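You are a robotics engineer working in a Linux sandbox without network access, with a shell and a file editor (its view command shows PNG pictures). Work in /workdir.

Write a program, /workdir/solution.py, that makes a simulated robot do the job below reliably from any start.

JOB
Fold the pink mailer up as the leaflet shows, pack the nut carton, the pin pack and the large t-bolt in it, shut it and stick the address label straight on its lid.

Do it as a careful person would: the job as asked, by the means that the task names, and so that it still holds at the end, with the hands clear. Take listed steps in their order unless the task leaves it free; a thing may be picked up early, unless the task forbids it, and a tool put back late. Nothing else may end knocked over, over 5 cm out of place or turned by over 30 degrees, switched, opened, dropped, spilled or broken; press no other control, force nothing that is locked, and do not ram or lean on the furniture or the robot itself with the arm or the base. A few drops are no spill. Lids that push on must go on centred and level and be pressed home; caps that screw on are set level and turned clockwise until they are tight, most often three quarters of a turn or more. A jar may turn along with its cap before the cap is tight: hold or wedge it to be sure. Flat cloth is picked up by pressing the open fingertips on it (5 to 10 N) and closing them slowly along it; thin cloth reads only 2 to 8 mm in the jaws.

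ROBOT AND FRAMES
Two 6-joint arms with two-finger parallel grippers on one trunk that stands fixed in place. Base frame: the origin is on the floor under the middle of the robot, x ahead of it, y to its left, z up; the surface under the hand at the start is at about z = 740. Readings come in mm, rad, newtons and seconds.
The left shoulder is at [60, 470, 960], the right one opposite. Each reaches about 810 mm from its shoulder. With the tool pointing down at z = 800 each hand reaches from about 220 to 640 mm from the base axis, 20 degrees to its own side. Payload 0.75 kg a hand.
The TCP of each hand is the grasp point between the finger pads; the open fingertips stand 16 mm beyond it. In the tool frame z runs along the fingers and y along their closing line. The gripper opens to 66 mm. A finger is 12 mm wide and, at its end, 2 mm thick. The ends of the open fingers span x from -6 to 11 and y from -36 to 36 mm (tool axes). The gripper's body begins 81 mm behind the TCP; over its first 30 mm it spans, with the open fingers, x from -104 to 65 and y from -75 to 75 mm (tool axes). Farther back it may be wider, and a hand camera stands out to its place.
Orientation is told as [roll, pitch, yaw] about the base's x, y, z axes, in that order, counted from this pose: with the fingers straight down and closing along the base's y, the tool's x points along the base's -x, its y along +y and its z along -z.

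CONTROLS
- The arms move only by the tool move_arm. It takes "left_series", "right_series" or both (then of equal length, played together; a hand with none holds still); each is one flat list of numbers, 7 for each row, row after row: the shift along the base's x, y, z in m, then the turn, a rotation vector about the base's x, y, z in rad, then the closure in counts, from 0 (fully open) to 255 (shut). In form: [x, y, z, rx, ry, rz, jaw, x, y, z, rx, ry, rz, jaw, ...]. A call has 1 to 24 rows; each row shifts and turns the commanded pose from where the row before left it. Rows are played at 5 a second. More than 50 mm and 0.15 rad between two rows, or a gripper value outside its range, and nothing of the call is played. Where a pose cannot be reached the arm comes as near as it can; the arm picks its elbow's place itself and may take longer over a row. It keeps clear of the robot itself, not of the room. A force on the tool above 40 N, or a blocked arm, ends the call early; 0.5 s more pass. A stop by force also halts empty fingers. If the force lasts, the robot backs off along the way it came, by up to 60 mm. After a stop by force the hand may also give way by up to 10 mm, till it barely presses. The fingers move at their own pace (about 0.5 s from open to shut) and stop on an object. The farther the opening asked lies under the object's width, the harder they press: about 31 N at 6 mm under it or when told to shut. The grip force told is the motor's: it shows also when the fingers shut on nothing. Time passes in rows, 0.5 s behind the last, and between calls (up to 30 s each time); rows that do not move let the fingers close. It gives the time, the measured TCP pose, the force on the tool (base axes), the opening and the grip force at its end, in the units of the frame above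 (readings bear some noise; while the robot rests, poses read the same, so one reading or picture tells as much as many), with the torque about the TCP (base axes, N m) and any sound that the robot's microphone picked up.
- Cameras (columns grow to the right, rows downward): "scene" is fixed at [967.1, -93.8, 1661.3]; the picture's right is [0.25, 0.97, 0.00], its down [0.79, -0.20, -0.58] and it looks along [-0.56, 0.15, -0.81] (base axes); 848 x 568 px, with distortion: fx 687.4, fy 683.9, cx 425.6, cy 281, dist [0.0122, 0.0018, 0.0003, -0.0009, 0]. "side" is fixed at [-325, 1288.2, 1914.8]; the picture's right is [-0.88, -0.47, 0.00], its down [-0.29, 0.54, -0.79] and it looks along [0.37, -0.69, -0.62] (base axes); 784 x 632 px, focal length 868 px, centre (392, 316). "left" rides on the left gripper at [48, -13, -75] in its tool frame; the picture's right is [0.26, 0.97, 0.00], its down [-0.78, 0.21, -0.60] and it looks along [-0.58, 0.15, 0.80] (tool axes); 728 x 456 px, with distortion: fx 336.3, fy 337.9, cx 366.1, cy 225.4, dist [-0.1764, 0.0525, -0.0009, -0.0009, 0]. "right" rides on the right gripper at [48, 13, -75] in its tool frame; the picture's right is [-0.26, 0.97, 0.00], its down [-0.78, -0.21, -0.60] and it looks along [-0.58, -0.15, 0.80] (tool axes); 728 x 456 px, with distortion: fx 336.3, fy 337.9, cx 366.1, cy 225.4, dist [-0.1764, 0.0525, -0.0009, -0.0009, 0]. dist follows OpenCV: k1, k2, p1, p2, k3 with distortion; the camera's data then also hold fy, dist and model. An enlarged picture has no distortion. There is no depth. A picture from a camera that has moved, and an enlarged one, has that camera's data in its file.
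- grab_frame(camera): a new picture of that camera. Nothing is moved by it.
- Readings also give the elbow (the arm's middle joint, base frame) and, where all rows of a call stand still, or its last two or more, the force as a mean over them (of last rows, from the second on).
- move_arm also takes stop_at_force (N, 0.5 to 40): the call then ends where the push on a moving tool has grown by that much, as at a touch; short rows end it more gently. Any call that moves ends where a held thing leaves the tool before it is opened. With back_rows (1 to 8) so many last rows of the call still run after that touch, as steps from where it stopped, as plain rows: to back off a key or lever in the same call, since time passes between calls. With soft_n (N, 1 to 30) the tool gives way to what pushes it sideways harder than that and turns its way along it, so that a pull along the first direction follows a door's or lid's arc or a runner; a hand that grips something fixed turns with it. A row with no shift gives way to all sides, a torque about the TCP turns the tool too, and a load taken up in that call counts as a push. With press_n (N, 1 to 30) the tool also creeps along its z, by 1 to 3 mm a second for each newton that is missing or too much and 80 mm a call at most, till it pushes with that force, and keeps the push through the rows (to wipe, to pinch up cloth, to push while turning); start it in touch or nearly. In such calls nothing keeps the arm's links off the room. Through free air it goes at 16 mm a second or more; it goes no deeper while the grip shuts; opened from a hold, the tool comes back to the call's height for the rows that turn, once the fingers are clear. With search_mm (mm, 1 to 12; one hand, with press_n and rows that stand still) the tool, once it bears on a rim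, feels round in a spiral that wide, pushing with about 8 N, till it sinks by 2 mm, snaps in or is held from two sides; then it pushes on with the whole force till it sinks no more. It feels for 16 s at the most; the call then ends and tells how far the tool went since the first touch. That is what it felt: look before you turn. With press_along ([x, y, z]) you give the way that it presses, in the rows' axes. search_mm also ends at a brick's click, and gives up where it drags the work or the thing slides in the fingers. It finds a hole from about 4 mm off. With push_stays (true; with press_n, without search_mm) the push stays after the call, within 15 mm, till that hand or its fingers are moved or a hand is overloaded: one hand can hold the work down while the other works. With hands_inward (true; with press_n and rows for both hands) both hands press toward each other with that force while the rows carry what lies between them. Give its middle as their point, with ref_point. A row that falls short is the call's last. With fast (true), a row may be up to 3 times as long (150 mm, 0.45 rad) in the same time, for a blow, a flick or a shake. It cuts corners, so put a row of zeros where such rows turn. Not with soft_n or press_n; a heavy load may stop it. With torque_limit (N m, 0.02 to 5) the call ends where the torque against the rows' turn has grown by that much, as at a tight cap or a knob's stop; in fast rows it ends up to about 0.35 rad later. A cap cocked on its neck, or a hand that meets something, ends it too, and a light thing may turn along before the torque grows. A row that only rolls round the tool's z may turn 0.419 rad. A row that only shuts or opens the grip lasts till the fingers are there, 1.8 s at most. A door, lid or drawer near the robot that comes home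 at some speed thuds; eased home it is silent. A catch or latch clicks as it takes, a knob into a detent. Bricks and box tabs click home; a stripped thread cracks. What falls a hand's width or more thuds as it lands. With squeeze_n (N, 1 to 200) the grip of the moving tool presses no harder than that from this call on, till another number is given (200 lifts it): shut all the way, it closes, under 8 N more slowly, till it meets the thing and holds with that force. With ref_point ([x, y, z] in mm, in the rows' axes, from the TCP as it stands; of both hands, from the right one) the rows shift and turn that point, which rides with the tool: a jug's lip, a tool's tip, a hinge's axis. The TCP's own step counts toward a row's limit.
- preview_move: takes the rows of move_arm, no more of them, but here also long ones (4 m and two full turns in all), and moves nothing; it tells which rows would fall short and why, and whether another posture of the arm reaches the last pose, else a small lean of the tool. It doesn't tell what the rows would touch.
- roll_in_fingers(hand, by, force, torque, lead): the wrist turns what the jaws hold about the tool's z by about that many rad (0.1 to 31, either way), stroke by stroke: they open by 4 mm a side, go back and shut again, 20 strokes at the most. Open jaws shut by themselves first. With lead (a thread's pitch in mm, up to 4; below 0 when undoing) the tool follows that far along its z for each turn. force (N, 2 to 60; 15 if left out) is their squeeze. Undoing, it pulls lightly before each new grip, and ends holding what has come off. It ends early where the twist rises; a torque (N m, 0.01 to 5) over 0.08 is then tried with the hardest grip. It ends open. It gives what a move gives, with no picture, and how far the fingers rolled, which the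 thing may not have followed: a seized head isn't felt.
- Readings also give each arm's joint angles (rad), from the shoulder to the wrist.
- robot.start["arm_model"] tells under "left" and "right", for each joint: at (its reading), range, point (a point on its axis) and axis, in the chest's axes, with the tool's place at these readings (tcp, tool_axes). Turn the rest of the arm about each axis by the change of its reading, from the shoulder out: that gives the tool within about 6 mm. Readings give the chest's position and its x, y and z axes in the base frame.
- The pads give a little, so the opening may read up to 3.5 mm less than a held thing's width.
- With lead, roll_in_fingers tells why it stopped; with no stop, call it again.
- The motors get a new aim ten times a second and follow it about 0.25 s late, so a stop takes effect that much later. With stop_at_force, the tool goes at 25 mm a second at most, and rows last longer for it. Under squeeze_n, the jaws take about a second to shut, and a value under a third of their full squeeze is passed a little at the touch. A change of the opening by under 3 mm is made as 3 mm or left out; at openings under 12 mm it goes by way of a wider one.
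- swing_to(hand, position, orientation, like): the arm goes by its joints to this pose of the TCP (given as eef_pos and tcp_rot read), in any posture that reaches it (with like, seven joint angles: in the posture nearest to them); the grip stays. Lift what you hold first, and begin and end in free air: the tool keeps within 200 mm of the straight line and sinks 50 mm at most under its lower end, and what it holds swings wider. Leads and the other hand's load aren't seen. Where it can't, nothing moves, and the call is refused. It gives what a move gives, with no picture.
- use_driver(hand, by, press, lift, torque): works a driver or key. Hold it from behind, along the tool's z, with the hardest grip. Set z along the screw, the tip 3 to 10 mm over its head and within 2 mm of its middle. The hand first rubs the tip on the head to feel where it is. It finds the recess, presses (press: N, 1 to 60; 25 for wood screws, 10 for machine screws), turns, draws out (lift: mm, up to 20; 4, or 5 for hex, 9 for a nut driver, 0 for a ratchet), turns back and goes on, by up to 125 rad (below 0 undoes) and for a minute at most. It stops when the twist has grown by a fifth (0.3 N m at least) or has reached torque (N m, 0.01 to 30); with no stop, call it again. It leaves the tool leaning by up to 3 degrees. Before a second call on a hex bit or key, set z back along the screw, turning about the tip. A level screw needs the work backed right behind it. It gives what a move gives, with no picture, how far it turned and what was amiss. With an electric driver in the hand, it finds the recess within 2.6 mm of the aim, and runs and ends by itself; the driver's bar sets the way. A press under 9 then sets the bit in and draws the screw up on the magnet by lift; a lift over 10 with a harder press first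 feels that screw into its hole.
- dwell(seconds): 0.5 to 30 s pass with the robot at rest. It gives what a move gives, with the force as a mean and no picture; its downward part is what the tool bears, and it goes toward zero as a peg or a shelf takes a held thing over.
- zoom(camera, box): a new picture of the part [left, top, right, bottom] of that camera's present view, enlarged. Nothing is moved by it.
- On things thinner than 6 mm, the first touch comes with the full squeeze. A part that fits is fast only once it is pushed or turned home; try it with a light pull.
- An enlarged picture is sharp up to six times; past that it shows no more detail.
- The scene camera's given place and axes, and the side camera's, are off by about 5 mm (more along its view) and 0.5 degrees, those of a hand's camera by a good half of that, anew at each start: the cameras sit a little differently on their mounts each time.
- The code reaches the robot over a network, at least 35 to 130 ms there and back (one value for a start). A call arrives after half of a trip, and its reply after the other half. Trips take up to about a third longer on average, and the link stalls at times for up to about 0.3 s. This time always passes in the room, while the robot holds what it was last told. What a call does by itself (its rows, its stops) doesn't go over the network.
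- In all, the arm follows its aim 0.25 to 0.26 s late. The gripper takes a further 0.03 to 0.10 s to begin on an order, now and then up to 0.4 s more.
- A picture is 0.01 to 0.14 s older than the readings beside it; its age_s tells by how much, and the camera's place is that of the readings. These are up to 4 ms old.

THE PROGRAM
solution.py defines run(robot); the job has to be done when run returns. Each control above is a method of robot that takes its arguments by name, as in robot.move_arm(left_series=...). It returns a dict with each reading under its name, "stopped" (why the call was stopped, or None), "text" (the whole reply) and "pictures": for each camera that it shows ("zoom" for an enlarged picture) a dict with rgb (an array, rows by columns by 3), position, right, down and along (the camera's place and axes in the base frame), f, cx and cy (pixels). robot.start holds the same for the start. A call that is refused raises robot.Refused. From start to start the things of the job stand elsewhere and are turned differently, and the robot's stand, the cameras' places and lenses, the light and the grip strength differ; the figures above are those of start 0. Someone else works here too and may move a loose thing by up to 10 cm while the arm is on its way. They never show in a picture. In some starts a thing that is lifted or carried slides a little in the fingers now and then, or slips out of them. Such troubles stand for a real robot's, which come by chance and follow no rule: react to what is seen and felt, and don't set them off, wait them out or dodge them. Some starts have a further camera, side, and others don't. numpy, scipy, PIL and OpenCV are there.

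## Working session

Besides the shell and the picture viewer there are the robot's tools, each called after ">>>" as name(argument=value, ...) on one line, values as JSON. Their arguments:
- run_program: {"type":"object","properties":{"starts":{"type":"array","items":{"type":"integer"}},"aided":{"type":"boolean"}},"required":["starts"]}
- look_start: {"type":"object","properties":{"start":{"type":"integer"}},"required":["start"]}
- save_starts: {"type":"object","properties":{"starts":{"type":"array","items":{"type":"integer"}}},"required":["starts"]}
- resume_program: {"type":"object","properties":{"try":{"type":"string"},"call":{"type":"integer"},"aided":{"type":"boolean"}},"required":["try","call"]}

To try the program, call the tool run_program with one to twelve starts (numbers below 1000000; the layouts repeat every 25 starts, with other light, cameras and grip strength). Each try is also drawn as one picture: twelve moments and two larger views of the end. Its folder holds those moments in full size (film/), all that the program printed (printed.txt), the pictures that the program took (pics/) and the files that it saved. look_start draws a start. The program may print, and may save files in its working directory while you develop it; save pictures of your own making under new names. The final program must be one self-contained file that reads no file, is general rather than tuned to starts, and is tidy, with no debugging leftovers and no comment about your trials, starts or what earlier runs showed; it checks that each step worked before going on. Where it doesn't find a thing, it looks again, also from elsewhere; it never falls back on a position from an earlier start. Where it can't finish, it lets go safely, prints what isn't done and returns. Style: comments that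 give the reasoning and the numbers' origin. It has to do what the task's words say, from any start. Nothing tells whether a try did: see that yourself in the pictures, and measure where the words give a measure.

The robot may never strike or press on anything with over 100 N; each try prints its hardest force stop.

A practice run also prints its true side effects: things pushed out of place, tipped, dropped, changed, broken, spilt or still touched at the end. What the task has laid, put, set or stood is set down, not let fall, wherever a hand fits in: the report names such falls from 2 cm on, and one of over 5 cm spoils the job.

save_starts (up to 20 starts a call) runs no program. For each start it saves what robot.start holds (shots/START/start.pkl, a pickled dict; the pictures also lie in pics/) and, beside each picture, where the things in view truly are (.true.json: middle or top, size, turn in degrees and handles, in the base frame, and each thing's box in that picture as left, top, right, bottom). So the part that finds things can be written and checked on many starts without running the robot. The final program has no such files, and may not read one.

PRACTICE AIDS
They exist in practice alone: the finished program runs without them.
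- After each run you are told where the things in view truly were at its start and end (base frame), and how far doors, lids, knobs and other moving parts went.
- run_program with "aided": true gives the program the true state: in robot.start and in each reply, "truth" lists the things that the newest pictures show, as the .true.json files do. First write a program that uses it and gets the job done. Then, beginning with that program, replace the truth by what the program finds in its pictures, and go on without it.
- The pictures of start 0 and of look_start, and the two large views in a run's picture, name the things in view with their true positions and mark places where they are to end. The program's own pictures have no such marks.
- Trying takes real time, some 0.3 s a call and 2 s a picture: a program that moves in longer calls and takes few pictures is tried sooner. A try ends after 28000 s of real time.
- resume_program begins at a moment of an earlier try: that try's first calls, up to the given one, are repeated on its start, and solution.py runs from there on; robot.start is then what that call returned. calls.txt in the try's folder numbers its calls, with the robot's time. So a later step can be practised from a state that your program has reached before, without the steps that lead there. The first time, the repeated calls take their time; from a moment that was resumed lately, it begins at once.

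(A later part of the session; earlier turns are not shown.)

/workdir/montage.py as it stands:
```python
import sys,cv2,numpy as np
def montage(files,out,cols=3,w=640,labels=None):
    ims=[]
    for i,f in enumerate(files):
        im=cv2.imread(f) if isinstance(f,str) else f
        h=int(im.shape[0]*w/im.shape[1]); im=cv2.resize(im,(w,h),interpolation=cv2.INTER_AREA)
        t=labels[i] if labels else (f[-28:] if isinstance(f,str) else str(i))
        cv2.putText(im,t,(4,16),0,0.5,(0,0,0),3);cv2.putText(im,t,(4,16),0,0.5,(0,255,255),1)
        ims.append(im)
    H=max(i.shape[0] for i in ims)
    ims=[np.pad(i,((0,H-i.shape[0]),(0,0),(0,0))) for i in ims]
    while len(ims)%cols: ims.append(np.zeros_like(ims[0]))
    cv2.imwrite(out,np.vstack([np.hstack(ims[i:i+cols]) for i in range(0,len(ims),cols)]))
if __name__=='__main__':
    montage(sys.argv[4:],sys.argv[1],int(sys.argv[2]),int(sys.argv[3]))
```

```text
truly, at the end (base frame, mm): pink mailer middle [380.0, -41.0, 741.0], turned -97.0 degrees; nut carton middle [387.0, -42.0, 750.0], turned 81.0 degrees; pink mailer inside top [384.0, -41.0, 742.0], turned -97.0 degrees; pin pack middle [383.0, -83.0, 751.0], turned 83.0 degrees; large t-bolt middle [414.0, 226.0, 760.0], turned -106.0 degrees; address label middle [340.0, -422.0, 815.0], turned -71.0 degrees; pink mailer right lid wing middle [422.0, -146.0, 853.0], turned to 0.9 degrees (shut 90.0, open 0.0); pink mailer left lid wing middle [448.0, 51.0, 853.0], turned to 1.2 degrees (shut 90.0, open 0.0); pink mailer left wall top middle [391.0, 42.0, 799.0], turned to 89.7 degrees (shut 90.0, open 0.0); label feeder middle [380.0, -408.0, 777.0], turned -71.0 degrees; pink mailer right wall top middle [369.0, -124.0, 799.0], turned to 89.8 degrees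 (shut 90.0, open 0.0); pink mailer left front ear middle [361.0, 46.0, 769.0], turned to 89.5 degrees (shut 90.0, open 0.0); pink mailer left outer wall middle [391.0, 45.0, 770.0], turned to 89.5 degrees (shut 90.0, open 0.0); pink mailer left inner wall middle [391.0, 40.0, 771.0], turned to 90.3 degrees (shut 90.0, open 0.0); sample board middle [432.0, 294.0, 749.0], turned -106.0 degrees; pink mailer right outer wall middle [369.0, -126.0, 770.0], turned to 89.6 degrees (shut 90.0, open 0.0)
truly, parts that move: pink mailer front wall turns from 90 (shut) to 0 (open) degrees: 0 at the start, 0 to 150.2 on the way, 89.1 at the end; pink mailer right front ear turns from 90 (shut) to 0 (open) degrees: -0 at the start, -27.7 to 172 on the way, 89.5 at the end; pink mailer right outer wall turns from 90 (shut) to 0 (open) degrees: -0 at the start, -0.1 to 90.4 on the way, 89.6 at the end; pink mailer left front ear turns from 90 (shut) to 0 (open) degrees: -0 at the start, -27.7 to 172 on the way, 89.5 at the end; pink mailer left inner wall turns from 90 (shut) to 0 (open) degrees: 0 at the start, 0 to 107.4 on the way, 90.3 at the end; pink mailer left wall top turns from 90 (shut) to 0 (open) degrees: 0 at the start, 0 to 91.1 on the way, 89.7 at the end; pink mailer right wall top turns from 90 (shut) to 0 (open) degrees: 0 at the start, 0 to 101.9 on the way, 89.8 at the end; pink mailer left outer wall turns from 90 (shut) to 0 (open) degrees: -0 at the start, -0.1 to 90.3 on the way, 89.5 at the end
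[497] pack the pin pack: the pin pack is not where it should be
[513] pack the pin pack: a move was stopped: stopped in row 5 (left hand): the force on the tool passed its limit at 46 N (the readings are from after the stop); the commanded pose is now the measured one
[521] pack the pin pack: a move was stopped: stopped in row 4 (left hand): the force on the tool passed its limit at 57 N (the readings are from after the stop); the commanded pose is now the measured one
[529] pack the pin pack: a move was stopped: stopped in row 5 (left hand): the force on the tool passed its limit at 62 N (the readings are from after the stop); the commanded pose is now the measured one
[537] pack the pin pack: a move was stopped: stopped in row 4 (left hand): the force on the tool passed its limit at 55 N (the readings are from after the stop); the commanded pose is now the measured one
[545] pack the pin pack: a move was stopped: stopped in row 4 (left hand): the force on the tool passed its limit at 54 N (the readings are from after the stop); the commanded pose is now the measured one
[548] Giving up: could not pack the pin pack. Not done: pack the pin pack, pack the large t-bolt, fold the flap, fold the left wing, fold the right wing, lower the lid, shut the lid, stick the label on, press the label down
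end: call 548 t 1083 cpu 63 retries [('pack the pin pack', 7)] last pack the pin pack

start 3: the program ran to its end; ended at 1079 s after 566 calls; force stops 3, the hardest at 58 N; side effects: none; picture: runs/058_start3/film.png
truly, at the start (base frame, mm): pink mailer middle [322.0, -52.0, 741.0], turned -107.0 degrees; nut carton middle [311.0, 297.0, 760.0], turned 117.0 degrees; pink mailer inside top [326.0, -53.0, 742.0], turned -107.0 degrees; pin pack middle [346.0, 237.0, 761.0], turned 117.0 degrees; large t-bolt middle [279.0, 359.0, 760.0], turned 117.0 degrees; address label middle [319.0, -446.0, 815.0], turned -72.0 degrees; sample board middle [311.0, 297.0, 749.0], turned 117.0 degrees; pink mailer left inner wall middle [374.0, 117.0, 741.0], turned to 0.0 degrees (shut 90.0, open 0.0); pink mailer left wall top middle [365.0, 88.0, 741.0], turned to 0.0 degrees (shut 90.0, open 0.0); pink mailer front wall middle [244.0, -28.0, 741.0], turned to 0.0 degrees (shut 90.0, open 0.0); pink mailer right front ear middle [214.0, -131.0, 741.0], turned to -0.0 degrees (shut 90.0, open 0.0); pink mailer right outer wall middle [289.0, -162.0, 741.0], turned to -0.0 degrees (shut 90.0, open 0.0); pink mailer left outer wall middle [356.0, 58.0, 741.0], turned to -0.0 degrees (shut 90.0, open 0.0); pink mailer left back ear middle [431.0, 27.0, 741.0], turned to 0.0 degrees (shut 90.0, open 0.0); pink mailer right wall top middle [280.0, -192.0, 741.0], turned to 0.0 degrees (shut 90.0, open 0.0); pink mailer back wall middle [401.0, -76.0, 741.0], turned to -0.0 degrees (shut 90.0, open 0.0)
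truly, at the end (base frame, mm): pink mailer middle [399.0, -12.0, 741.0], turned -86.0 degrees; nut carton middle [412.0, -11.0, 750.0], turned -86.0 degrees; pink mailer inside top [403.0, -12.0, 742.0], turned -86.0 degrees; pin pack middle [414.0, -54.0, 751.0], turned -86.0 degrees; large t-bolt middle [279.0, 360.0, 760.0], turned 117.0 degrees; address label middle [319.0, -446.0, 815.0], turned -72.0 degrees; pink mailer right lid wing middle [460.0, -108.0, 853.0], turned to 0.1 degrees (shut 90.0, open 0.0); pink mailer right wall top middle [404.0, -96.0, 799.0], turned to 89.9 degrees (shut 90.0, open 0.0); pink mailer right front ear middle [374.0, -98.0, 769.0], turned to 89.5 degrees (shut 90.0, open 0.0); pink mailer right outer wall middle [404.0, -98.0, 770.0], turned to 89.6 degrees (shut 90.0, open 0.0); label feeder middle [360.0, -433.0, 777.0], turned -72.0 degrees; pink mailer right inner wall middle [404.0, -93.0, 771.0], turned to 90.6 degrees (shut 90.0, open 0.0); pink mailer tuck flap middle [455.0, -9.0, 930.0], turned to 0.0 degrees (shut 90.0, open 0.0); pink mailer right back ear middle [435.0, -94.0, 769.0], turned to 89.5 degrees (shut 90.0, open 0.0); pink mailer lid middle [454.0, -9.0, 851.0], turned to 0.1 degrees (shut 90.0, open 0.0); pink mailer front wall middle [345.0, -16.0, 770.0], turned to 89.2 degrees (shut 90.0, open 0.0)
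truly, parts that move: pink mailer left inner wall turns from 90 (shut) to 0 (open) degrees: 0 at the start, 0 to 106.2 on the way, 90.3 at the end; pink mailer left wall top turns from 90 (shut) to 0 (open) degrees: 0 at the start, -2.4 to 103.1 on the way, 90.1 at the end; pink mailer front wall turns from 90 (shut) to 0 (open) degrees: 0 at the start, 0 to 151.5 on the way, 89.2 at the end; pink mailer right front ear turns from 90 (shut) to 0 (open) degrees: -0 at the start, -33.3 to 172 on the way, 89.5 at the end; pink mailer right outer wall turns from 90 (shut) to 0 (open) degrees: -0 at the start, -0.1 to 90.5 on the way, 89.6 at the end; pink mailer left outer wall turns from 90 (shut) to 0 (open) degrees: -0 at the start, -0.1 to 90.5 on the way, 89.6 at the end; pink mailer left back ear turns from 90 (shut) to 0 (open) degrees: 0 at the start, 0 to 172 on the way, 89.5 at the end; pink mailer right wall top turns from 90 (shut) to 0 (open) degrees: 0 at the start, -3.5 to 102.7 on the way, 89.9 at the end
[540] pack the pin pack: the pin pack is not where it should be
[555] pack the pin pack: a move was stopped: stopped in row 7 (left hand): the force on the tool passed its limit at 45 N (the readings are from after the stop); the commanded pose is now the measured one
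[563] pack the pin pack: a move was stopped: stopped in row 4 (left hand): the force on the tool passed its limit at 47 N (the readings are from after the stop); the commanded pose is now the measured one
[566] Giving up: a move was stopped: stopped in row 6 (left hand): the force on the tool passed its limit at 58 N (the readings are from after the stop); the commanded pose is now the measured one. Not done: pack the pin pack, pack the large t-bolt, fold the flap, fold the left wing, fold the right wing, lower the lid, shut the lid, stick the label on, press the label down
end: call 566 t 1079 cpu 53 retries [('fold the left front ear', 2), ('pack the pin pack', 3)] last pack the pin pack

start 4: the program ran to its end; ended at 1200 s after 601 calls; force stops 5, the hardest at 60 N; side effects: none; picture: runs/058_start4/film.png
truly, at the start (base frame, mm): pink mailer middle [317.0, -29.0, 741.0], turned -112.0 degrees; nut carton middle [356.0, 415.0, 760.0], turned 89.0 degrees; pink mailer inside top [321.0, -31.0, 742.0], turned -112.0 degrees; pin pack middle [359.0, 345.0, 761.0], turned 89.0 degrees; large t-bolt middle [357.0, 485.0, 760.0], turned 89.0 degrees; address label middle [339.0, -353.0, 815.0], turned -98.0 degrees; pink mailer back wall middle [393.0, -60.0, 741.0], turned to -0.0 degrees (shut 90.0, open 0.0); pink mailer left outer wall middle [360.0, 77.0, 741.0], turned to -0.0 degrees (shut 90.0, open 0.0); pink mailer left back ear middle [432.0, 39.0, 741.0], turned to 0.0 degrees (shut 90.0, open 0.0); pink mailer front wall middle [241.0, 2.0, 741.0], turned to 0.0 degrees (shut 90.0, open 0.0); sample board middle [356.0, 415.0, 749.0], turned 89.0 degrees; pink mailer left wall top middle [372.0, 106.0, 741.0],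 turned to 0.0 degrees (shut 90.0, open 0.0); pink mailer left front ear middle [282.0, 100.0, 741.0], turned to -0.0 degrees (shut 90.0, open 0.0); pink mailer right outer wall middle [274.0, -136.0, 741.0], turned to -0.0 degrees (shut 90.0, open 0.0); pink mailer right back ear middle [351.0, -159.0, 741.0], turned to 0.0 degrees (shut 90.0, open 0.0); pink mailer lid middle [469.0, -91.0, 741.0], turned to -0.0 degrees (shut 90.0, open 0.0)
truly, at the end (base frame, mm): pink mailer middle [384.0, -1.0, 741.0], turned -95.0 degrees; nut carton middle [394.0, -2.0, 750.0], turned -96.0 degrees; pink mailer inside top [388.0, -2.0, 742.0], turned -95.0 degrees; pin pack middle [388.0, -44.0, 751.0], turned -96.0 degrees; large t-bolt middle [357.0, 485.0, 760.0], turned 89.0 degrees; address label middle [339.0, -353.0, 815.0], turned -98.0 degrees; pink mailer left lid wing middle [448.0, 92.0, 853.0], turned to 0.2 degrees (shut 90.0, open 0.0); pink mailer right lid wing middle [429.0, -105.0, 853.0], turned to 1.1 degrees (shut 90.0, open 0.0); pink mailer left wall top middle [392.0, 82.0, 799.0], turned to 88.9 degrees (shut 90.0, open 0.0); label feeder middle [381.0, -359.0, 777.0], turned -98.0 degrees; pink mailer right wall top middle [376.0, -85.0, 799.0], turned to 89.3 degrees (shut 90.0, open 0.0); pink mailer left front ear middle [361.0, 85.0, 769.0], turned to 89.5 degrees (shut 90.0, open 0.0); pink mailer left outer wall middle [392.0, 84.0, 770.0], turned to 89.6 degrees (shut 90.0, open 0.0); pink mailer left inner wall middle [391.0, 80.0, 771.0], turned to 91.5 degrees (shut 90.0, open 0.0); pink mailer tuck flap middle [440.0, -7.0, 930.0], turned to 0.0 degrees (shut 90.0, open 0.0); pink mailer left back ear middle [422.0, 79.0, 769.0],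 turned to 89.5 degrees (shut 90.0, open 0.0)
truly, parts that move: pink mailer back wall turns from 90 (shut) to 0 (open) degrees: -0 at the start, -0 to 89.7 on the way, 89.2 at the end; pink mailer left outer wall turns from 90 (shut) to 0 (open) degrees: -0 at the start, -0.1 to 90.4 on the way, 89.6 at the end; pink mailer left back ear turns from 90 (shut) to 0 (open) degrees: 0 at the start, 0 to 172 on the way, 89.5 at the end; pink mailer front wall turns from 90 (shut) to 0 (open) degrees: 0 at the start, 0 to 151.6 on the way, 89.3 at the end; pink mailer left wall top turns from 90 (shut) to 0 (open) degrees: 0 at the start, 0 to 102.3 on the way, 88.9 at the end; pink mailer left front ear turns from 90 (shut) to 0 (open) degrees: -0 at the start, -33.6 to 172 on the way, 89.5 at the end; pink mailer right outer wall turns from 90 (shut) to 0 (open) degrees: -0 at the start, -0.1 to 90.3 on the way, 89.6 at the end; pink mailer right back ear turns from 90 (shut) to 0 (open) degrees: 0 at the start, 0 to 172 on the way, 89.5 at the end
[551] pack the pin pack: the pin pack is not where it should be
[566] pack the pin pack: a move was stopped: stopped in row 10 (left hand): the force on the tool passed its limit at 49 N (the readings are from after the stop); the commanded pose is now the measured one
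[574] pack the pin pack: a move was stopped: stopped in row 3 (left hand): the force on the tool passed its limit at 56 N (the readings are from after the stop); the commanded pose is now the measured one
[582] pack the pin pack: a move was stopped: stopped in row 4 (left hand): the force on the tool passed its limit at 58 N (the readings are from after the stop); the commanded pose is now the measured one
[590] pack the pin pack: a move was stopped: stopped in row 4 (left hand): the force on the tool passed its limit at 55 N (the readings are from after the stop); the commanded pose is now the measured one
[598] pack the pin pack: a move was stopped: stopped in row 4 (left hand): the force on the tool passed its limit at 60 N (the readings are from after the stop); the commanded pose is now the measured one
[601] Giving up: could not pack the pin pack. Not done: pack the pin pack, pack the large t-bolt, fold the flap, fold the left wing, fold the right wing, lower the lid, shut the lid, stick the label on, press the label down
end: call 601 t 1199 cpu 50 retries [('lift the right back ear', 2), ('fold the right back ear', 2), ('fold the left front ear', 2), ('pack the pin pack', 7)] last pack the pin pack

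start 5: the program ran to its end; ended at 1437 s after 758 calls; force stops 5, the hardest at 45 N; side effects: none; picture: runs/058_start5/film.png
truly, at the start (base frame, mm): pink mailer middle [291.0, -154.0, 741.0], turned -88.0 degrees; nut carton middle [361.0, 239.0, 760.0], turned -180.0 degrees; pink mailer inside top [295.0, -154.0, 742.0], turned -88.0 degrees; pin pack middle [431.0, 243.0, 761.0], turned -180.0 degrees; large t-bolt middle [291.0, 238.0, 760.0], turned -180.0 degrees; address label middle [335.0, -541.0, 815.0], turned -82.0 degrees; pink mailer back wall middle [374.0, -150.0, 741.0], turned to -0.0 degrees (shut 90.0, open 0.0); pink mailer left inner wall middle [283.0, 23.0, 741.0], turned to 0.0 degrees (shut 90.0, open 0.0); pink mailer left wall top middle [285.0, -8.0, 741.0], turned to 0.0 degrees (shut 90.0, open 0.0); pink mailer right back ear middle [377.0, -257.0, 741.0], turned to 0.0 degrees (shut 90.0, open 0.0); pink mailer right outer wall middle [296.0, -269.0, 741.0], turned to -0.0 degrees (shut 90.0, open 0.0); pink mailer front wall middle [209.0, -157.0, 741.0], turned to 0.0 degrees (shut 90.0, open 0.0); pink mailer left back ear middle [367.0, -43.0, 741.0], turned to 0.0 degrees (shut 90.0, open 0.0); pink mailer left outer wall middle [286.0, -39.0, 741.0], turned to -0.0 degrees (shut 90.0, open 0.0); pink mailer lid middle [455.0, -147.0, 741.0], turned to 0.0 degrees (shut 90.0, open 0.0); pink mailer right wall top middle [297.0, -300.0, 741.0], turned to 0.0 degrees (shut 90.0, open 0.0)
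truly, at the end (base frame, mm): pink mailer middle [377.0, -53.0, 741.0], turned -103.0 degrees; nut carton middle [385.0, -53.0, 750.0], turned 76.0 degrees; pink mailer inside top [381.0, -54.0, 742.0], turned -103.0 degrees; pin pack middle [378.0, -95.0, 751.0], turned 75.0 degrees; large t-bolt middle [291.0, 238.0, 760.0], turned -180.0 degrees; address label middle [335.0, -541.0, 815.0], turned -82.0 degrees; pink mailer right lid wing middle [409.0, -162.0, 853.0], turned to 0.1 degrees (shut 90.0, open 0.0); sample board middle [361.0, 239.0, 749.0], turned -180.0 degrees; pink mailer right wall top middle [358.0, -135.0, 799.0], turned to 89.8 degrees (shut 90.0, open 0.0); pink mailer left lid wing middle [453.0, 31.0, 853.0], turned to 1.1 degrees (shut 90.0, open 0.0); pink mailer tuck flap middle [433.0, -66.0, 930.0], turned to 0.0 degrees (shut 90.0, open 0.0); pink mailer left wall top middle [396.0, 29.0, 799.0], turned to 88.0 degrees (shut 90.0, open 0.0); pink mailer right outer wall middle [358.0, -137.0, 770.0], turned to 89.6 degrees (shut 90.0, open 0.0); pink mailer right back ear middle [388.0, -141.0, 769.0], turned to 89.5 degrees (shut 90.0, open 0.0); pink mailer right inner wall middle [359.0, -132.0, 771.0], turned to 90.6 degrees (shut 90.0, open 0.0); pink mailer left front ear middle [366.0, 35.0, 769.0], turned to 89.5 degrees (shut 90.0, open 0.0)
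truly, parts that move: pink mailer back wall turns from 90 (shut) to 0 (open) degrees: -0 at the start, -0.4 to 89.1 on the way, 89.1 at the end; pink mailer left inner wall turns from 90 (shut) to 0 (open) degrees: 0 at the start, 0 to 112.8 on the way, 91.7 at the end; pink mailer left wall top turns from 90 (shut) to 0 (open) degrees: 0 at the start, -4.3 to 88.9 on the way, 88 at the end; pink mailer right back ear turns from 90 (shut) to 0 (open) degrees: 0 at the start, 0 to 172 on the way, 89.5 at the end; pink mailer right outer wall turns from 90 (shut) to 0 (open) degrees: -0 at the start, -4.4 to 90.5 on the way, 89.6 at the end; pink mailer front wall turns from 90 (shut) to 0 (open) degrees: 0 at the start, 0 to 147.4 on the way, 89.1 at the end; pink mailer left back ear turns from 90 (shut) to 0 (open) degrees: 0 at the start, 0 to 172 on the way, 89.5 at the end; pink mailer left outer wall turns from 90 (shut) to 0 (open) degrees: -0 at the start, -0.1 to 90.7 on the way, 89.5 at the end
[702] pack the pin pack: the pin pack is not where it should be
[715] pack the pin pack: a move was stopped: stopped in row 16 (left hand): the force on the tool passed its limit at 41 N (the readings are from after the stop); the commanded pose is now the measured one
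[725] pack the pin pack: a move was stopped: stopped in row 16 (left hand): the force on the tool passed its limit at 44 N (the readings are from after the stop); the commanded pose is now the measured one
[735] pack the pin pack: a move was stopped: stopped in row 16 (left hand): the force on the tool passed its limit at 44 N (the readings are from after the stop); the commanded pose is now the measured one
[745] pack the pin pack: a move was stopped: stopped in row 16 (left hand): the force on the tool passed its limit at 44 N (the readings are from after the stop); the commanded pose is now the measured one
[755] pack the pin pack: a move was stopped: stopped in row 16 (left hand): the force on the tool passed its limit at 45 N (the readings are from after the stop); the commanded pose is now the measured one
[758] Giving up: could not pack the pin pack. Not done: pack the pin pack, pack the large t-bolt, fold the flap, fold the left wing, fold the right wing, lower the lid, shut the lid, stick the label on, press the label down
end: call 758 t 1437 cpu 77 retries [('fold the left front ear', 4), ('pack the pin pack', 7)] last pack the pin pack

start 6: the program ran to its end; ended at 1305 s after 677 calls; force stops 2, the hardest at 40 N; side effects: none; picture: runs/058_start6/film.png
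truly, at the start (base frame, mm): pink mailer middle [299.0, -116.0, 741.0], turned -93.0 degrees; nut carton middle [310.0, 271.0, 760.0], turned 4.0 degrees; pink mailer inside top [303.0, -117.0, 742.0], turned -93.0 degrees; pin pack middle [241.0, 263.0, 761.0], turned 4.0 degrees; large t-bolt middle [380.0, 276.0, 760.0], turned 4.0 degrees; address label middle [338.0, -461.0, 815.0], turned -51.0 degrees; pink mailer back wall middle [381.0, -121.0, 741.0], turned to -0.0 degrees (shut 90.0, open 0.0); pink mailer lid middle [463.0, -126.0, 741.0], turned to -0.0 degrees (shut 90.0, open 0.0); pink mailer right back ear middle [373.0, -228.0, 741.0], turned to 0.0 degrees (shut 90.0, open 0.0); pink mailer right lid wing middle [458.0, -225.0, 741.0], turned to 0.0 degrees (shut 90.0, open 0.0); pink mailer left inner wall middle [309.0, 60.0, 741.0], turned to 0.0 degrees (shut 90.0, open 0.0); pink mailer left wall top middle [308.0, 30.0, 741.0], turned to 0.0 degrees (shut 90.0, open 0.0); pink mailer right outer wall middle [292.0, -231.0, 741.0], turned to -0.0 degrees (shut 90.0, open 0.0); pink mailer left back ear middle [386.0, -14.0, 741.0], turned to 0.0 degrees (shut 90.0, open 0.0); pink mailer left lid wing middle [470.0, -27.0, 741.0], turned to 0.0 degrees (shut 90.0, open 0.0); pink mailer left outer wall middle [306.0, -2.0, 741.0], turned to -0.0 degrees (shut 90.0, open 0.0)
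truly, at the end (base frame, mm): pink mailer middle [385.0, -13.0, 741.0], turned -99.0 degrees; nut carton middle [393.0, -14.0, 750.0], turned -100.0 degrees; pink mailer inside top [389.0, -13.0, 742.0], turned -99.0 degrees; pin pack middle [392.0, -55.0, 751.0], turned -103.0 degrees; large t-bolt middle [380.0, 276.0, 760.0], turned 4.0 degrees; address label middle [338.0, -461.0, 815.0], turned -51.0 degrees; pink mailer right lid wing middle [425.0, -120.0, 853.0], turned to 0.8 degrees (shut 90.0, open 0.0); pink mailer left lid wing middle [457.0, 76.0, 853.0], turned to 0.1 degrees (shut 90.0, open 0.0); sample board middle [310.0, 271.0, 749.0], turned 4.0 degrees; pink mailer right wall top middle [372.0, -95.0, 799.0], turned to 87.6 degrees (shut 90.0, open 0.0); pink mailer left wall top middle [399.0, 70.0, 799.0], turned to 89.8 degrees (shut 90.0, open 0.0); pink mailer tuck flap middle [447.0, -23.0, 929.0], turned to -0.7 degrees (shut 90.0, open 0.0); pink mailer left front ear middle [369.0, 75.0, 769.0], turned to 89.5 degrees (shut 90.0, open 0.0); pink mailer right outer wall middle [371.0, -98.0, 770.0], turned to 89.6 degrees (shut 90.0, open 0.0); pink mailer right inner wall middle [372.0, -93.0, 771.0], turned to 92.4 degrees (shut 90.0, open 0.0); pink mailer right front ear middle [342.0, -90.0, 769.0], turned to 89.5 degrees (shut 90.0, open 0.0)
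truly, parts that move: pink mailer back wall turns from 90 (shut) to 0 (open) degrees: -0 at the start, -0 to 92.1 on the way, 90.7 at the end; pink mailer lid turns from 90 (shut) to 0 (open) degrees: -0 at the start, -5.4 to 0.1 on the way, -5.1 at the end; pink mailer right back ear turns from 90 (shut) to 0 (open) degrees: 0 at the start, 0 to 172 on the way, 89.5 at the end; pink mailer right lid wing turns from 90 (shut) to 0 (open) degrees: 0 at the start, -1.5 to 0.8 on the way, 0.8 at the end; pink mailer left inner wall turns from 90 (shut) to 0 (open) degrees: 0 at the start, 0 to 106.2 on the way, 90.7 at the end; pink mailer left wall top turns from 90 (shut) to 0 (open) degrees: 0 at the start, -0.2 to 102.7 on the way, 89.8 at the end; pink mailer right outer wall turns from 90 (shut) to 0 (open) degrees: -0 at the start, -0.1 to 90.5 on the way, 89.6 at the end; pink mailer left back ear turns from 90 (shut) to 0 (open) degrees: 0 at the start, 0 to 172 on the way, 89.5 at the end
[630] pack the pin pack: the pin pack is not where it should be
[646] pack the pin pack: a move was stopped: stopped in row 8 (left hand): the arm was blocked; the commanded pose is now the measured one
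[654] pack the pin pack: a move was stopped: stopped in row 4 (left hand): the force on the tool passed its limit at 40 N (the readings are from after the stop); the commanded pose is now the measured one
[662] pack the pin pack: a move was stopped: stopped in row 4 (left hand): the force on the tool passed its limit at 40 N (the readings are from after the stop); the commanded pose is now the measured one
[668] pack the pin pack: a move was stopped: stopped in row 19 (left hand): the arm was blocked (hand on something outside); the commanded pose is now the measured one
[674] pack the pin pack: a move was stopped: stopped in row 19 (left hand): the arm was blocked (hand on something outside); the commanded pose is now the measured one
[677] Giving up: could not pack the pin pack. Not done: pack the pin pack, pack the large t-bolt, fold the flap, fold the left wing, fold the right wing, lower the lid, shut the lid, stick the label on, press the label down
end: call 677 t 1305 cpu 51 retries [('lift the right back ear', 2), ('fold the left front ear', 2), ('pack the pin pack', 7)] last pack the pin pack

start 7: the program ran to its end; ended at 1365 s after 789 calls; force stops 0; side effects: none; picture: runs/058_start7/film.png
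truly, at the start (base frame, mm): pink mailer middle [298.0, -80.0, 741.0], turned -76.0 degrees; nut carton middle [430.0, 344.0, 760.0], turned 76.0 degrees; pink mailer inside top [302.0, -79.0, 742.0], turned -76.0 degrees; pin pack middle [417.0, 275.0, 761.0], turned 76.0 degrees; large t-bolt middle [447.0, 412.0, 760.0], turned 76.0 degrees; address label middle [389.0, -389.0, 815.0], turned -95.0 degrees; pink mailer front wall middle [218.0, -99.0, 741.0], turned to 0.0 degrees (shut 90.0, open 0.0); sample board middle [430.0, 344.0, 749.0], turned 76.0 degrees; pink mailer back wall middle [378.0, -60.0, 741.0], turned to -0.0 degrees (shut 90.0, open 0.0); pink mailer left outer wall middle [271.0, 32.0, 741.0], turned to -0.0 degrees (shut 90.0, open 0.0); pink mailer left inner wall middle [256.0, 92.0, 741.0], turned to 0.0 degrees (shut 90.0, open 0.0); pink mailer left front ear middle [194.0, 5.0, 741.0], turned to -0.0 degrees (shut 90.0, open 0.0); pink mailer left back ear middle [351.0, 43.0, 741.0], turned to 0.0 degrees (shut 90.0, open 0.0); pink mailer left lid wing middle [435.0, 55.0, 741.0], turned to 0.0 degrees (shut 90.0, open 0.0); pink mailer right outer wall middle [325.0, -192.0, 741.0], turned to -0.0 degrees (shut 90.0, open 0.0); pink mailer right front ear middle [245.0, -203.0, 741.0], turned to -0.0 degrees (shut 90.0, open 0.0)
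truly, at the end (base frame, mm): pink mailer middle [369.0, -8.0, 772.0], turned -96.0 degrees; nut carton middle [430.0, 344.0, 760.0], turned 76.0 degrees; pink mailer inside top [372.0, -9.0, 771.0], turned -96.0 degrees; pin pack middle [417.0, 275.0, 761.0], turned 76.0 degrees; large t-bolt middle [447.0, 412.0, 760.0], turned 76.0 degrees; address label middle [389.0, -389.0, 815.0], turned -95.0 degrees; pink mailer right wall top middle [384.0, -133.0, 810.0], turned to 38.0 degrees (shut 90.0, open 0.0); pink mailer left inner wall middle [391.0, 166.0, 780.0], turned to 16.9 degrees (shut 90.0, open 0.0); pink mailer right inner wall middle [395.0, -108.0, 821.0], turned to 69.5 degrees (shut 90.0, open 0.0); pink mailer right front ear middle [352.0, -91.0, 815.0], turned to 89.6 degrees (shut 90.0, open 0.0); pink mailer right outer wall middle [372.0, -114.0, 791.0], turned to 50.3 degrees (shut 90.0, open 0.0); pink mailer left wall top middle [383.0, 137.0, 773.0], turned to 0.3 degrees (shut 90.0, open 0.0); pink mailer left front ear middle [368.0, 75.0, 815.0], turned to 91.9 degrees (shut 90.0, open 0.0); pink mailer left outer wall middle [380.0, 106.0, 773.0], turned to 0.6 degrees (shut 90.0, open 0.0); sample board middle [430.0, 344.0, 749.0], turned 76.0 degrees; label feeder middle [432.0, -393.0, 777.0], turned -95.0 degrees
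truly, parts that move: pink mailer front wall turns from 90 (shut) to 0 (open) degrees: 0 at the start, 0 to 150.3 on the way, 85.6 at the end; pink mailer back wall turns from 90 (shut) to 0 (open) degrees: -0 at the start, -0.1 to 92.1 on the way, 43 at the end; pink mailer left outer wall turns from 90 (shut) to 0 (open) degrees: -0 at the start, -0.1 to 2 on the way, 0.6 at the end; pink mailer left inner wall turns from 90 (shut) to 0 (open) degrees: 0 at the start, -0.1 to 43.4 on the way, 16.9 at the end; pink mailer left front ear turns from 90 (shut) to 0 (open) degrees: -0 at the start, -27.7 to 172 on the way, 91.9 at the end; pink mailer left back ear turns from 90 (shut) to 0 (open) degrees: 0 at the start, 0 to 172 on the way, 87.9 at the end; pink mailer left lid wing turns from 90 (shut) to 0 (open) degrees: 0 at the start, 0 to 0.2 on the way, 0.1 at the end; pink mailer right outer wall turns from 90 (shut) to 0 (open) degrees: -0 at the start, -0.1 to 90.5 on the way, 50.3 at the end
[155] lift the front: a move was stopped: a row fell short
[159] a move was stopped: a row fell short
[169] lift the front: a move was stopped: a row fell short
[181] lift the front: a move was stopped: a row fell short
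[772] form the box: the right side does not close
[789] Giving up: the mailer does not look as it should. Not done: form the box, pack the nut carton, pack the pin pack, pack the large t-bolt, fold the flap, fold the left wing, fold the right wing, lower the lid, shut the lid, stick the label on, press the label down
end: call 789 t 1364 cpu 59 retries [('lift the front', 4)] last form the box
```

```bash
cd /workdir; for s in 0 2; do echo "=== $s"; grep -n -A200 "pack the nut" runs/058_start$s/log.txt | cut -c1-260 | head -50; done
```

```text
=== 0
94: 462 == pack the nut carton 1
95- 464 located nut carton [425.2 402.8 752. ] 150 ([427.0, 401.0, 760.0], -30.0, 0)
96-     plan nut carton l ([0.3, -1.0, 0.0, 0.0, 0.0], 0.3)
97- 466 located nut carton [425.2 401.6 752. ] 149 ([427.0, 401.0, 760.0], -30.0, 0)
98-      shift [-0.7  1.   0. ]
99- 480 located nut carton [405.3  27.7 741.6] 0 ([408.0, 28.0, 750.0], -180.0, 0)
100-      shift [-3.2 -0.6  0. ]
101- 484  952s seen (399.4 27.6 0.2) true (400 28 0) t0 sh [0.93, 0.94]
102- 484 == pack the pin pack 1
103- 486 located pin pack [394.3 340.6 752. ] 330 ([395.0, 338.0, 761.0], -30.0, 0)
104-     plan pin pack l ([-0.3, 1.0, 0.0, 3.14, 0.24], 0.6)
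105- 488 located pin pack [394.  338.1 752. ] 330 ([395.0, 338.0, 761.0], -30.0, 0)
106-      shift [ 1.  -2.3  0. ]
107- 503 located pin pack [410.6 -18.1 741.6] 181 ([414.0, -17.0, 751.0], -181.0, 0)
108-      shift [-0.   2.8  0. ]
109- 507  996s seen (399.8 28.7 0.3) true (400 28 0) t0 sh [0.92, 0.94]
110- 507 == pack the large t-bolt 1
111- 509 located large t-bolt [459.2 462.9 752. ] 330 ([462.0, 461.0, 760.0], -30.0, 0)
112-     plan large t-bolt l ([-0.15, 1.0, 0.0, 3.14, -0.12], 0.1)
113- 511 located large t-bolt [460.9 461.7 752. ] 330 ([462.0, 461.0, 760.0], -30.0, 0)
114-      shift [ 2.1 -0.2  0. ]
115->> pack the large t-bolt: the large t-bolt is not where it should be
116- 531 1040s seen (401.5 28.4 0.1) true (400 28 0) t0 sh [0.92, 0.94]
117- 531 == pack the large t-bolt 2
118- 533 located large t-bolt [470.4 638.  740. ] 174 ([405.0, 70.0, 750.0], -180.0, 0)
119-     plan large t-bolt l ([0.3, -1.0, 0.0, 0.0, -0.12], 0.3)
120->> pack the large t-bolt: the large t-bolt is not where it should be
121- 541 1055s seen (400.1 27.9 0.1) true (400 28 0) t0 sh [0.93, 0.95]
122- 541 == pack the large t-bolt 3
123- 543 located large t-bolt [443.3 686.  740. ] 70 ([405.0, 70.0, 750.0], -180.0, 0)
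124-     plan large t-bolt l ([-0.15, 1.0, 0.0, 3.14, -0.12], 0.1)
125->> pack the large t-bolt: the large t-bolt is not where it should be
126-   ! call 548 stopped in row 4 (left hand): the arm was blocked (hand on something outside); the commanded pose is now the measured one
127-   trouble in travel 1004 ('l dP [0. 0. 0.] F [-5. -4.  1.] op 52.2', array([445.6, 656. , 814.8])) ('r dP [ 0.4 -1.7  5.6] F [-1. -1. -0.] op 66.0', array([ 360.4, -216.7,  955.6]))
128->> Giving up: a move was stopped: stopped in row 4 (left hand): the arm was blocked (hand on something outside); the commanded pose is now the measured one. Not done: lift the front, pack the large t-bolt, fold the flap, fold the left wing, fold the right 
=== 2
91: 456 == pack the nut carton 1
92- 458 located nut carton [428.2 291.  752. ] 344 ([432.0, 294.0, 760.0], -196.0, 0)
93-     plan nut carton l ([-0.3, 1.0, 0.0, 3.14, 0.12], 1.3)
94- 460 located nut carton [429.2 291.  752. ] 344 ([432.0, 294.0, 760.0], -196.0, 0)
95-      shift [1.1 0.3 0. ]
96- 474 located nut carton [382.7 -44.5 741.6] 169 ([387.0, -42.0, 750.0], -9.0, 0)
97-      shift [1.8 0.7 0. ]
98- 478  964s seen (375.6 -42.6 -7.3) true (380 -41 -7) t0 sh [0.94, 0.93]
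99- 478 == pack the pin pack 1
100- 480 located pin pack [442.2 358.7 752. ] 164 ([447.0, 362.0, 761.0], -196.0, 0)
101-     plan pin pack l ([0.45, -1.0, 0.0, 0.0, 0.24], 2.2)
102- 482 located pin pack [442.9 360.3 752. ] 165 ([447.0, 362.0, 761.0], -196.0, 0)
103-      shift [-0.2 -1.8  0. ]
104->> pack the pin pack: the pin pack is not where it should be
105- 504 1015s seen (375.4 -43.6 -7.4) true (380 -41 -7) t0 sh [0.95, 0.92]
106- 504 == pack the pin pack 2
107- 510 located pin pack [384.3 603.8 740. ] 234 ([383.0, -83.0, 751.0], -7.0, 0)
108-     plan pin pack l ([0.45, -1.0, 0.0, 0.0, 0.24], 2.3)
109-   ! call 511 stopped in row 5 (left hand): the force on the tool passed its limit at 46 N (the readings are from after the stop); the commanded
110-   trouble in travel 1004 ('l dP [0. 0. 0.] F [-1. -1.  3.] op 53.7', array([ 363.4,  571.4, 1044.8])) ('r dP [-2.  -1.1 -4.7] F [-0.  1.  0.] op 66.0', array([ 348. , -286.1,  945.3]))
111->> pack the pin pack: a move was stopped: stopped in row 5 (left hand): the force on the tool passed its limit at 46 N (the readings are from after the stop); the commanded pose is now the measured one
112- 516 1033s seen (376.1 -43.0 -7.3) true (380 -41 -7) t0 sh [0.95, 0.92]
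113- 516 == pack the pin pack 3
114- 518 located pin pack [380.4 611.3 740. ] 210 ([383.0, -83.0, 751.0], -7.0, 0)
115-     plan pin pack l ([0.45, -1.0, 0.0, 0.0, 0.24], 2.3)
116-   ! call 519 stopped in row 4 (left hand): the force on the tool passed its limit at 57 N (the readings are from after the stop); the commanded
117-   trouble in travel 1004 ('l dP [0. 0. 0.] F [0. 1. 0.] op 53.6', array([ 356.5,  590. , 1047.9])) ('r dP [-2.  -1.1 -4.7] F [ 0. -0. -1.] op 66.0', array([ 348. , -286.1,  945.3]))
118->> pack the pin pack: a move was stopped: stopped in row 4 (left hand): the force on the tool passed its limit at 57 N (the readings are from after the stop); the commanded pose is now the measured one
119- 524 1045s seen (375.7 -42.4 -7.3) true (380 -41 -7) t0 sh [0.94, 0.92]
120- 524 == pack the pin pack 4
121- 526 located pin pack [383.5 612.  740. ] 225 ([383.0, -83.0, 751.0], -7.0, 0)
122-     plan pin pack l ([0.45, -1.0, 0.0, 0.0, 0.24], 2.2)
123-   ! call 527 stopped in row 5 (left hand): the force on the tool passed its limit at 62 N (the readings are from after the stop); the commanded
124-   trouble in travel 1004 ('l dP [0. 0. 0.] F [-1. -0.  2.] op 54.3', array([ 355.6,  594.2, 1048.2])) ('r dP [-2.  -1.1 -4.7] F [-0.  0. -1.] op 66.0', array([ 348. , -286.1,  945.3]))
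125->> pack the pin pack: a move was stopped: stopped in row 5 (left hand): the force on the tool passed its limit at 62 N (the readings are from after the stop); the commanded pose is now the measured one
126- 532 1058s seen (375.2 -42.9 -7.5) true (380 -41 -7) t0 sh [0.94, 0.94]
127- 532 == pack the pin pack 5
128- 534 located pin pack [382.1 616.2 740. ] 207 ([383.0, -83.0, 751.0], -7.0, 0)
129-     plan pin pack l ([0.45, -1.0, 0.0, 0.0, 0.24], 2.2)
130-   ! call 535 stopped in row 4 (left hand): the force on the tool passed its limit at 55 N (the readings are from after the stop); the commanded
131-   trouble in travel 1004 ('l dP [0. 0. 0.] F [-0. -0.  1.] op 57.0', array([ 355.6,  598.8, 1050.6])) ('r dP [-2.  -1.1 -4.7] F [-0.  0. -0.] op 66.0', array([ 348. , -286.1,  945.3]))
132->> pack the pin pack: a move was stopped: stopped in row 4 (left hand): the force on the tool passed its limit at 55 N (the readings are from after the stop); the commanded pose is now the measured one
133- 540 1070s seen (375.2 -42.6 -7.3) true (380 -41 -7) t0 sh [0.94, 0.93]
134- 540 == pack the pin pack 6
135- 542 located pin pack [382. 614. 740.] 207 ([383.0, -83.0, 751.0], -7.0, 0)
136-     plan pin pack l ([0.45, -1.0, 0.0, 0.0, 0.24], 2.2)
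137-   ! call 543 stopped in row 4 (left hand): the force on the tool passed its limit at 54 N (the readings are from after the stop); the commanded
138-   trouble in travel 1004 ('l dP [0. 0. 0.] F [-0. -0.  1.] op 57.0', array([ 354.2,  601.9, 1049.1])) ('r dP [-2.  -1.1 -4.7] F [-0. -1.  0.] op 66.0', array([ 348. , -286.1,  945.3]))
139->> pack the pin pack: a move was stopped: stopped in row 4 (left hand): the force on the tool passed its limit at 54 N (the readings are from after the stop); the commanded pose is now the measured one
140- 548 1083s seen (375.5 -42.9 -7.3) true (380 -41 -7) t0 sh [0.94, 0.93]
```

```bash
cd /workdir; ls runs/058_start2/pics | sed -n '1,400p' | tail -42 | grep -v json | tr '\n' ' '; grep -n -E "^(49[4-9]|50[0-9]|51[0-1]) " runs/058_start2/calls.txt | cut -c1-140; ls runs/058_start2 | head -30
```

```text
570_zoom.png 572_zoom.png 574_zoom.png 575_zoom.png 577_zoom.png 578_zoom.png 580_zoom.png 582_zoom.png 583_zoom.png 585_zoom.png 586_zoom.png 588_zoom.png 590_zoom.png 591_zoom.png 593_zoom.png 594_zoom.png 597_zoom.png 599_zoom.png 600_zoom.png 602_zoom.png 603_zoom.png 494:494 999.0 s move_arm
495:495 1001.8 s move_arm
496:496 1003.6 s move_arm
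497:497 1003.8 s grab_frame
498:498 1005.9 s move_arm
499:499 1007.3 s move_arm
500:500 1012.7 s move_arm
501:501 1013.5 s move_arm
502:502 1014.7 s move_arm
503:503 1014.8 s zoom
504:504 1014.9 s zoom
505:505 1018.6 s move_arm
506:506 1018.7 s zoom
507:507 1021.0 s move_arm
508:508 1021.1 s grab_frame
509:509 1025.9 s move_arm
510:510 1026.0 s zoom
511:511 1028.1 s move_arm
calls.txt
film
film.png
log.txt
pics
printed.txt
s_0384_roll_side_scene.jpg
s_0387_roll_side_scene.jpg
s_0389_roll_side_scene.jpg
s_0391_snap_tabs_scene.jpg
s_0393_snap_tabs_scene.jpg
s_0395_snap_tabs_scene.jpg
s_0397_snap_tabs_scene.jpg
s_0424_roll_side_scene.jpg
s_0429_roll_side_scene.jpg
s_0431_roll_side_scene.jpg
s_0433_snap_tabs_scene.jpg
s_0435_snap_tabs_scene.jpg
s_0437_snap_tabs_scene.jpg
s_0439_snap_tabs_scene.jpg
s_0441_snap_tabs_scene.jpg
s_0443_snap_tabs_scene.jpg
s_0512_trouble_scene.jpg
s_0513_trouble_side.jpg
s_0520_trouble_scene.jpg
s_0521_trouble_side.jpg
s_0528_trouble_scene.jpg
s_0529_trouble_side.jpg
s_0536_trouble_scene.jpg
s_0537_trouble_side.jpg
```

View /workdir/runs/058_start2/film.png

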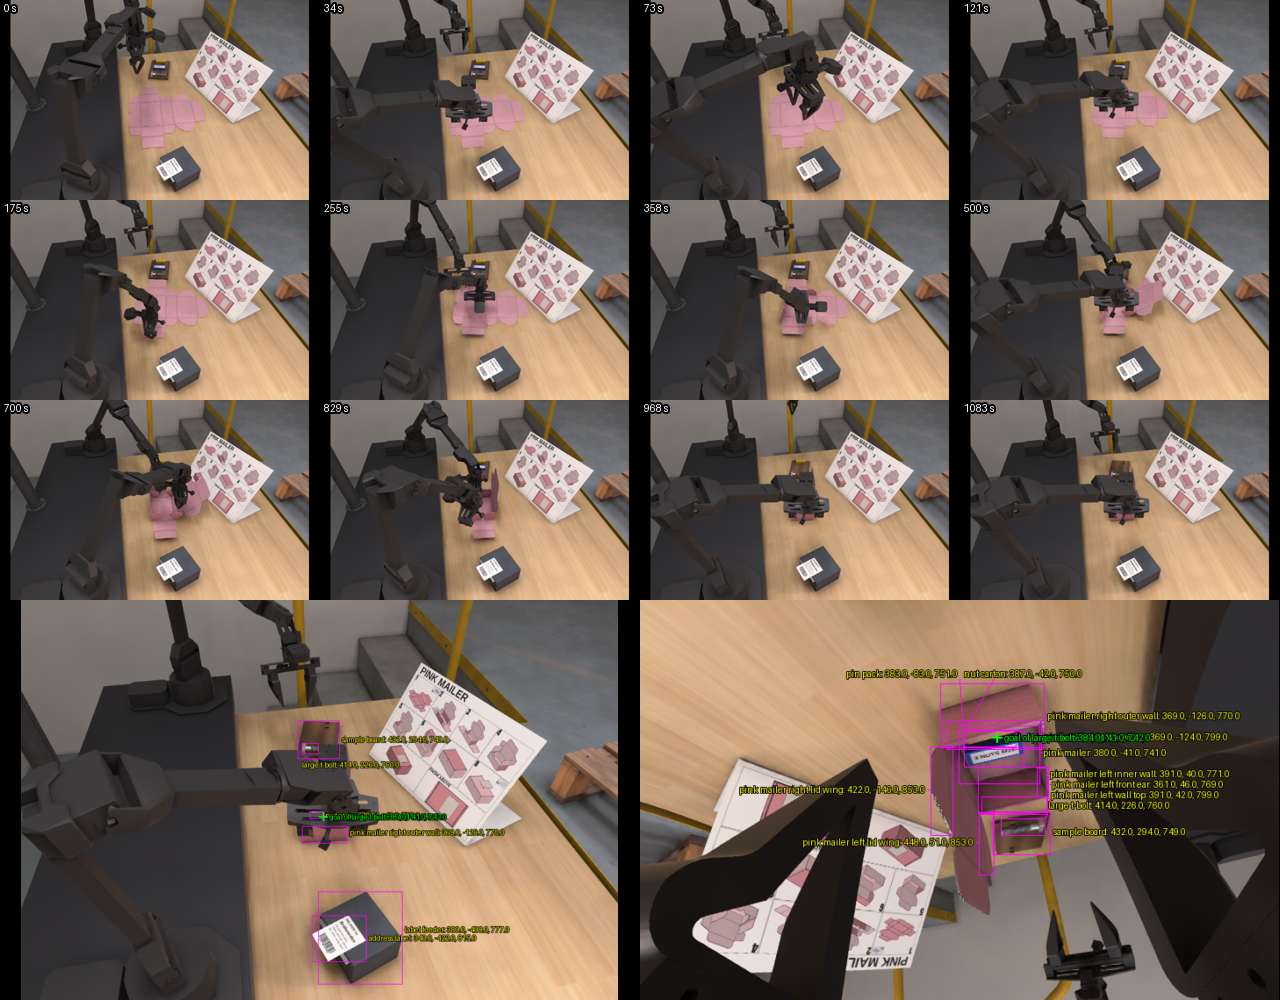

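```bash
cd /workdir; ls runs/058_start2/pics | grep -v json | tail -36 | tr '\n' ' '; echo; ls runs/058_start0/pics | grep -v json | tail -26 | tr '\n' ' '; echo; ls runs/058_start4/pics | grep -E "left.png" | tail -8 | tr '\n' ' '
```

```text
512_left.png 526_left.png 529_zoom.png 530_zoom.png 533_zoom.png 535_left.png 550_left.png 556_zoom.png 557_zoom.png 559_zoom.png 562_left.png 564_zoom.png 566_zoom.png 567_zoom.png 569_zoom.png 570_zoom.png 572_zoom.png 574_zoom.png 575_zoom.png 577_zoom.png 578_zoom.png 580_zoom.png 582_zoom.png 583_zoom.png 585_zoom.png 586_zoom.png 588_zoom.png 590_zoom.png 591_zoom.png 593_zoom.png 594_zoom.png 597_zoom.png 599_zoom.png 600_zoom.png 602_zoom.png 603_zoom.png 
502_zoom.png 513_zoom.png 514_zoom.png 516_zoom.png 518_left.png 533_left.png 536_zoom.png 537_zoom.png 539_zoom.png 541_left.png 557_left.png 560_zoom.png 561_zoom.png 563_zoom.png 565_left.png 579_left.png 585_zoom.png 586_zoom.png 588_zoom.png 590_left.png 595_zoom.png 596_zoom.png 598_zoom.png 600_left.png 604_zoom.png 605_zoom.png 
025_left.png 045_left.png 051_left.png 567_left.png 583_left.png 591_left.png 605_left.png 616_left.png 
```

```bash
cd /workdir; rm -f v/a.png; R=runs/058_start; python3 montage.py v/a.png 3 560 ${R}2/pics/526_left.png ${R}2/pics/550_left.png ${R}2/pics/562_left.png ${R}0/pics/557_left.png ${R}0/pics/579_left.png ${R}0/pics/588_zoom.png
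```

```text
(no output)
```

View /workdir/v/a.png

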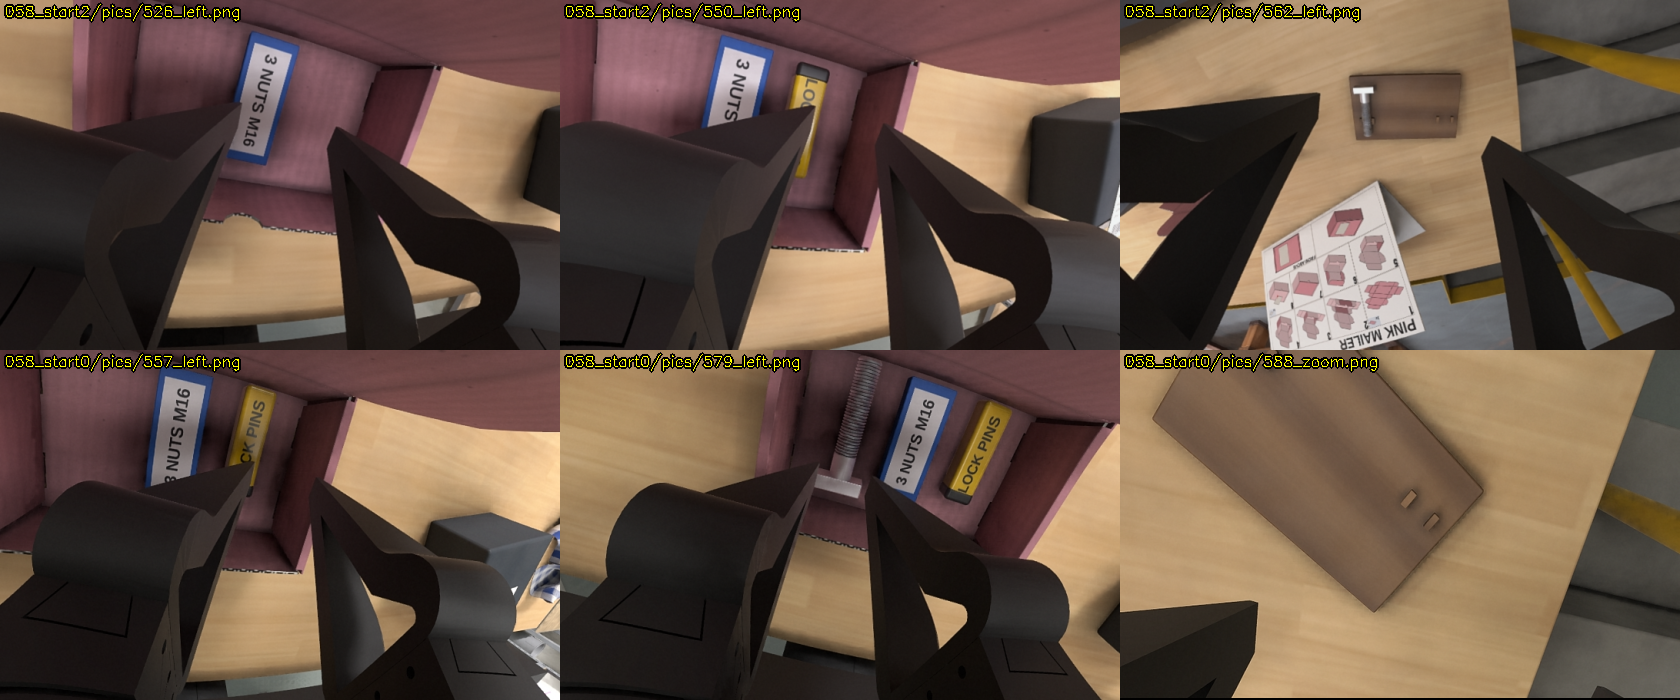

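```bash
cd /workdir; rm -f v/a.png; python3 montage.py v/a.png 4 420 $(for s in 14 18 24 13 2 6 4 23 12 8 5 1; do ls shots/$s/pics/*scene.png; done)
```

```text
(no output)
```

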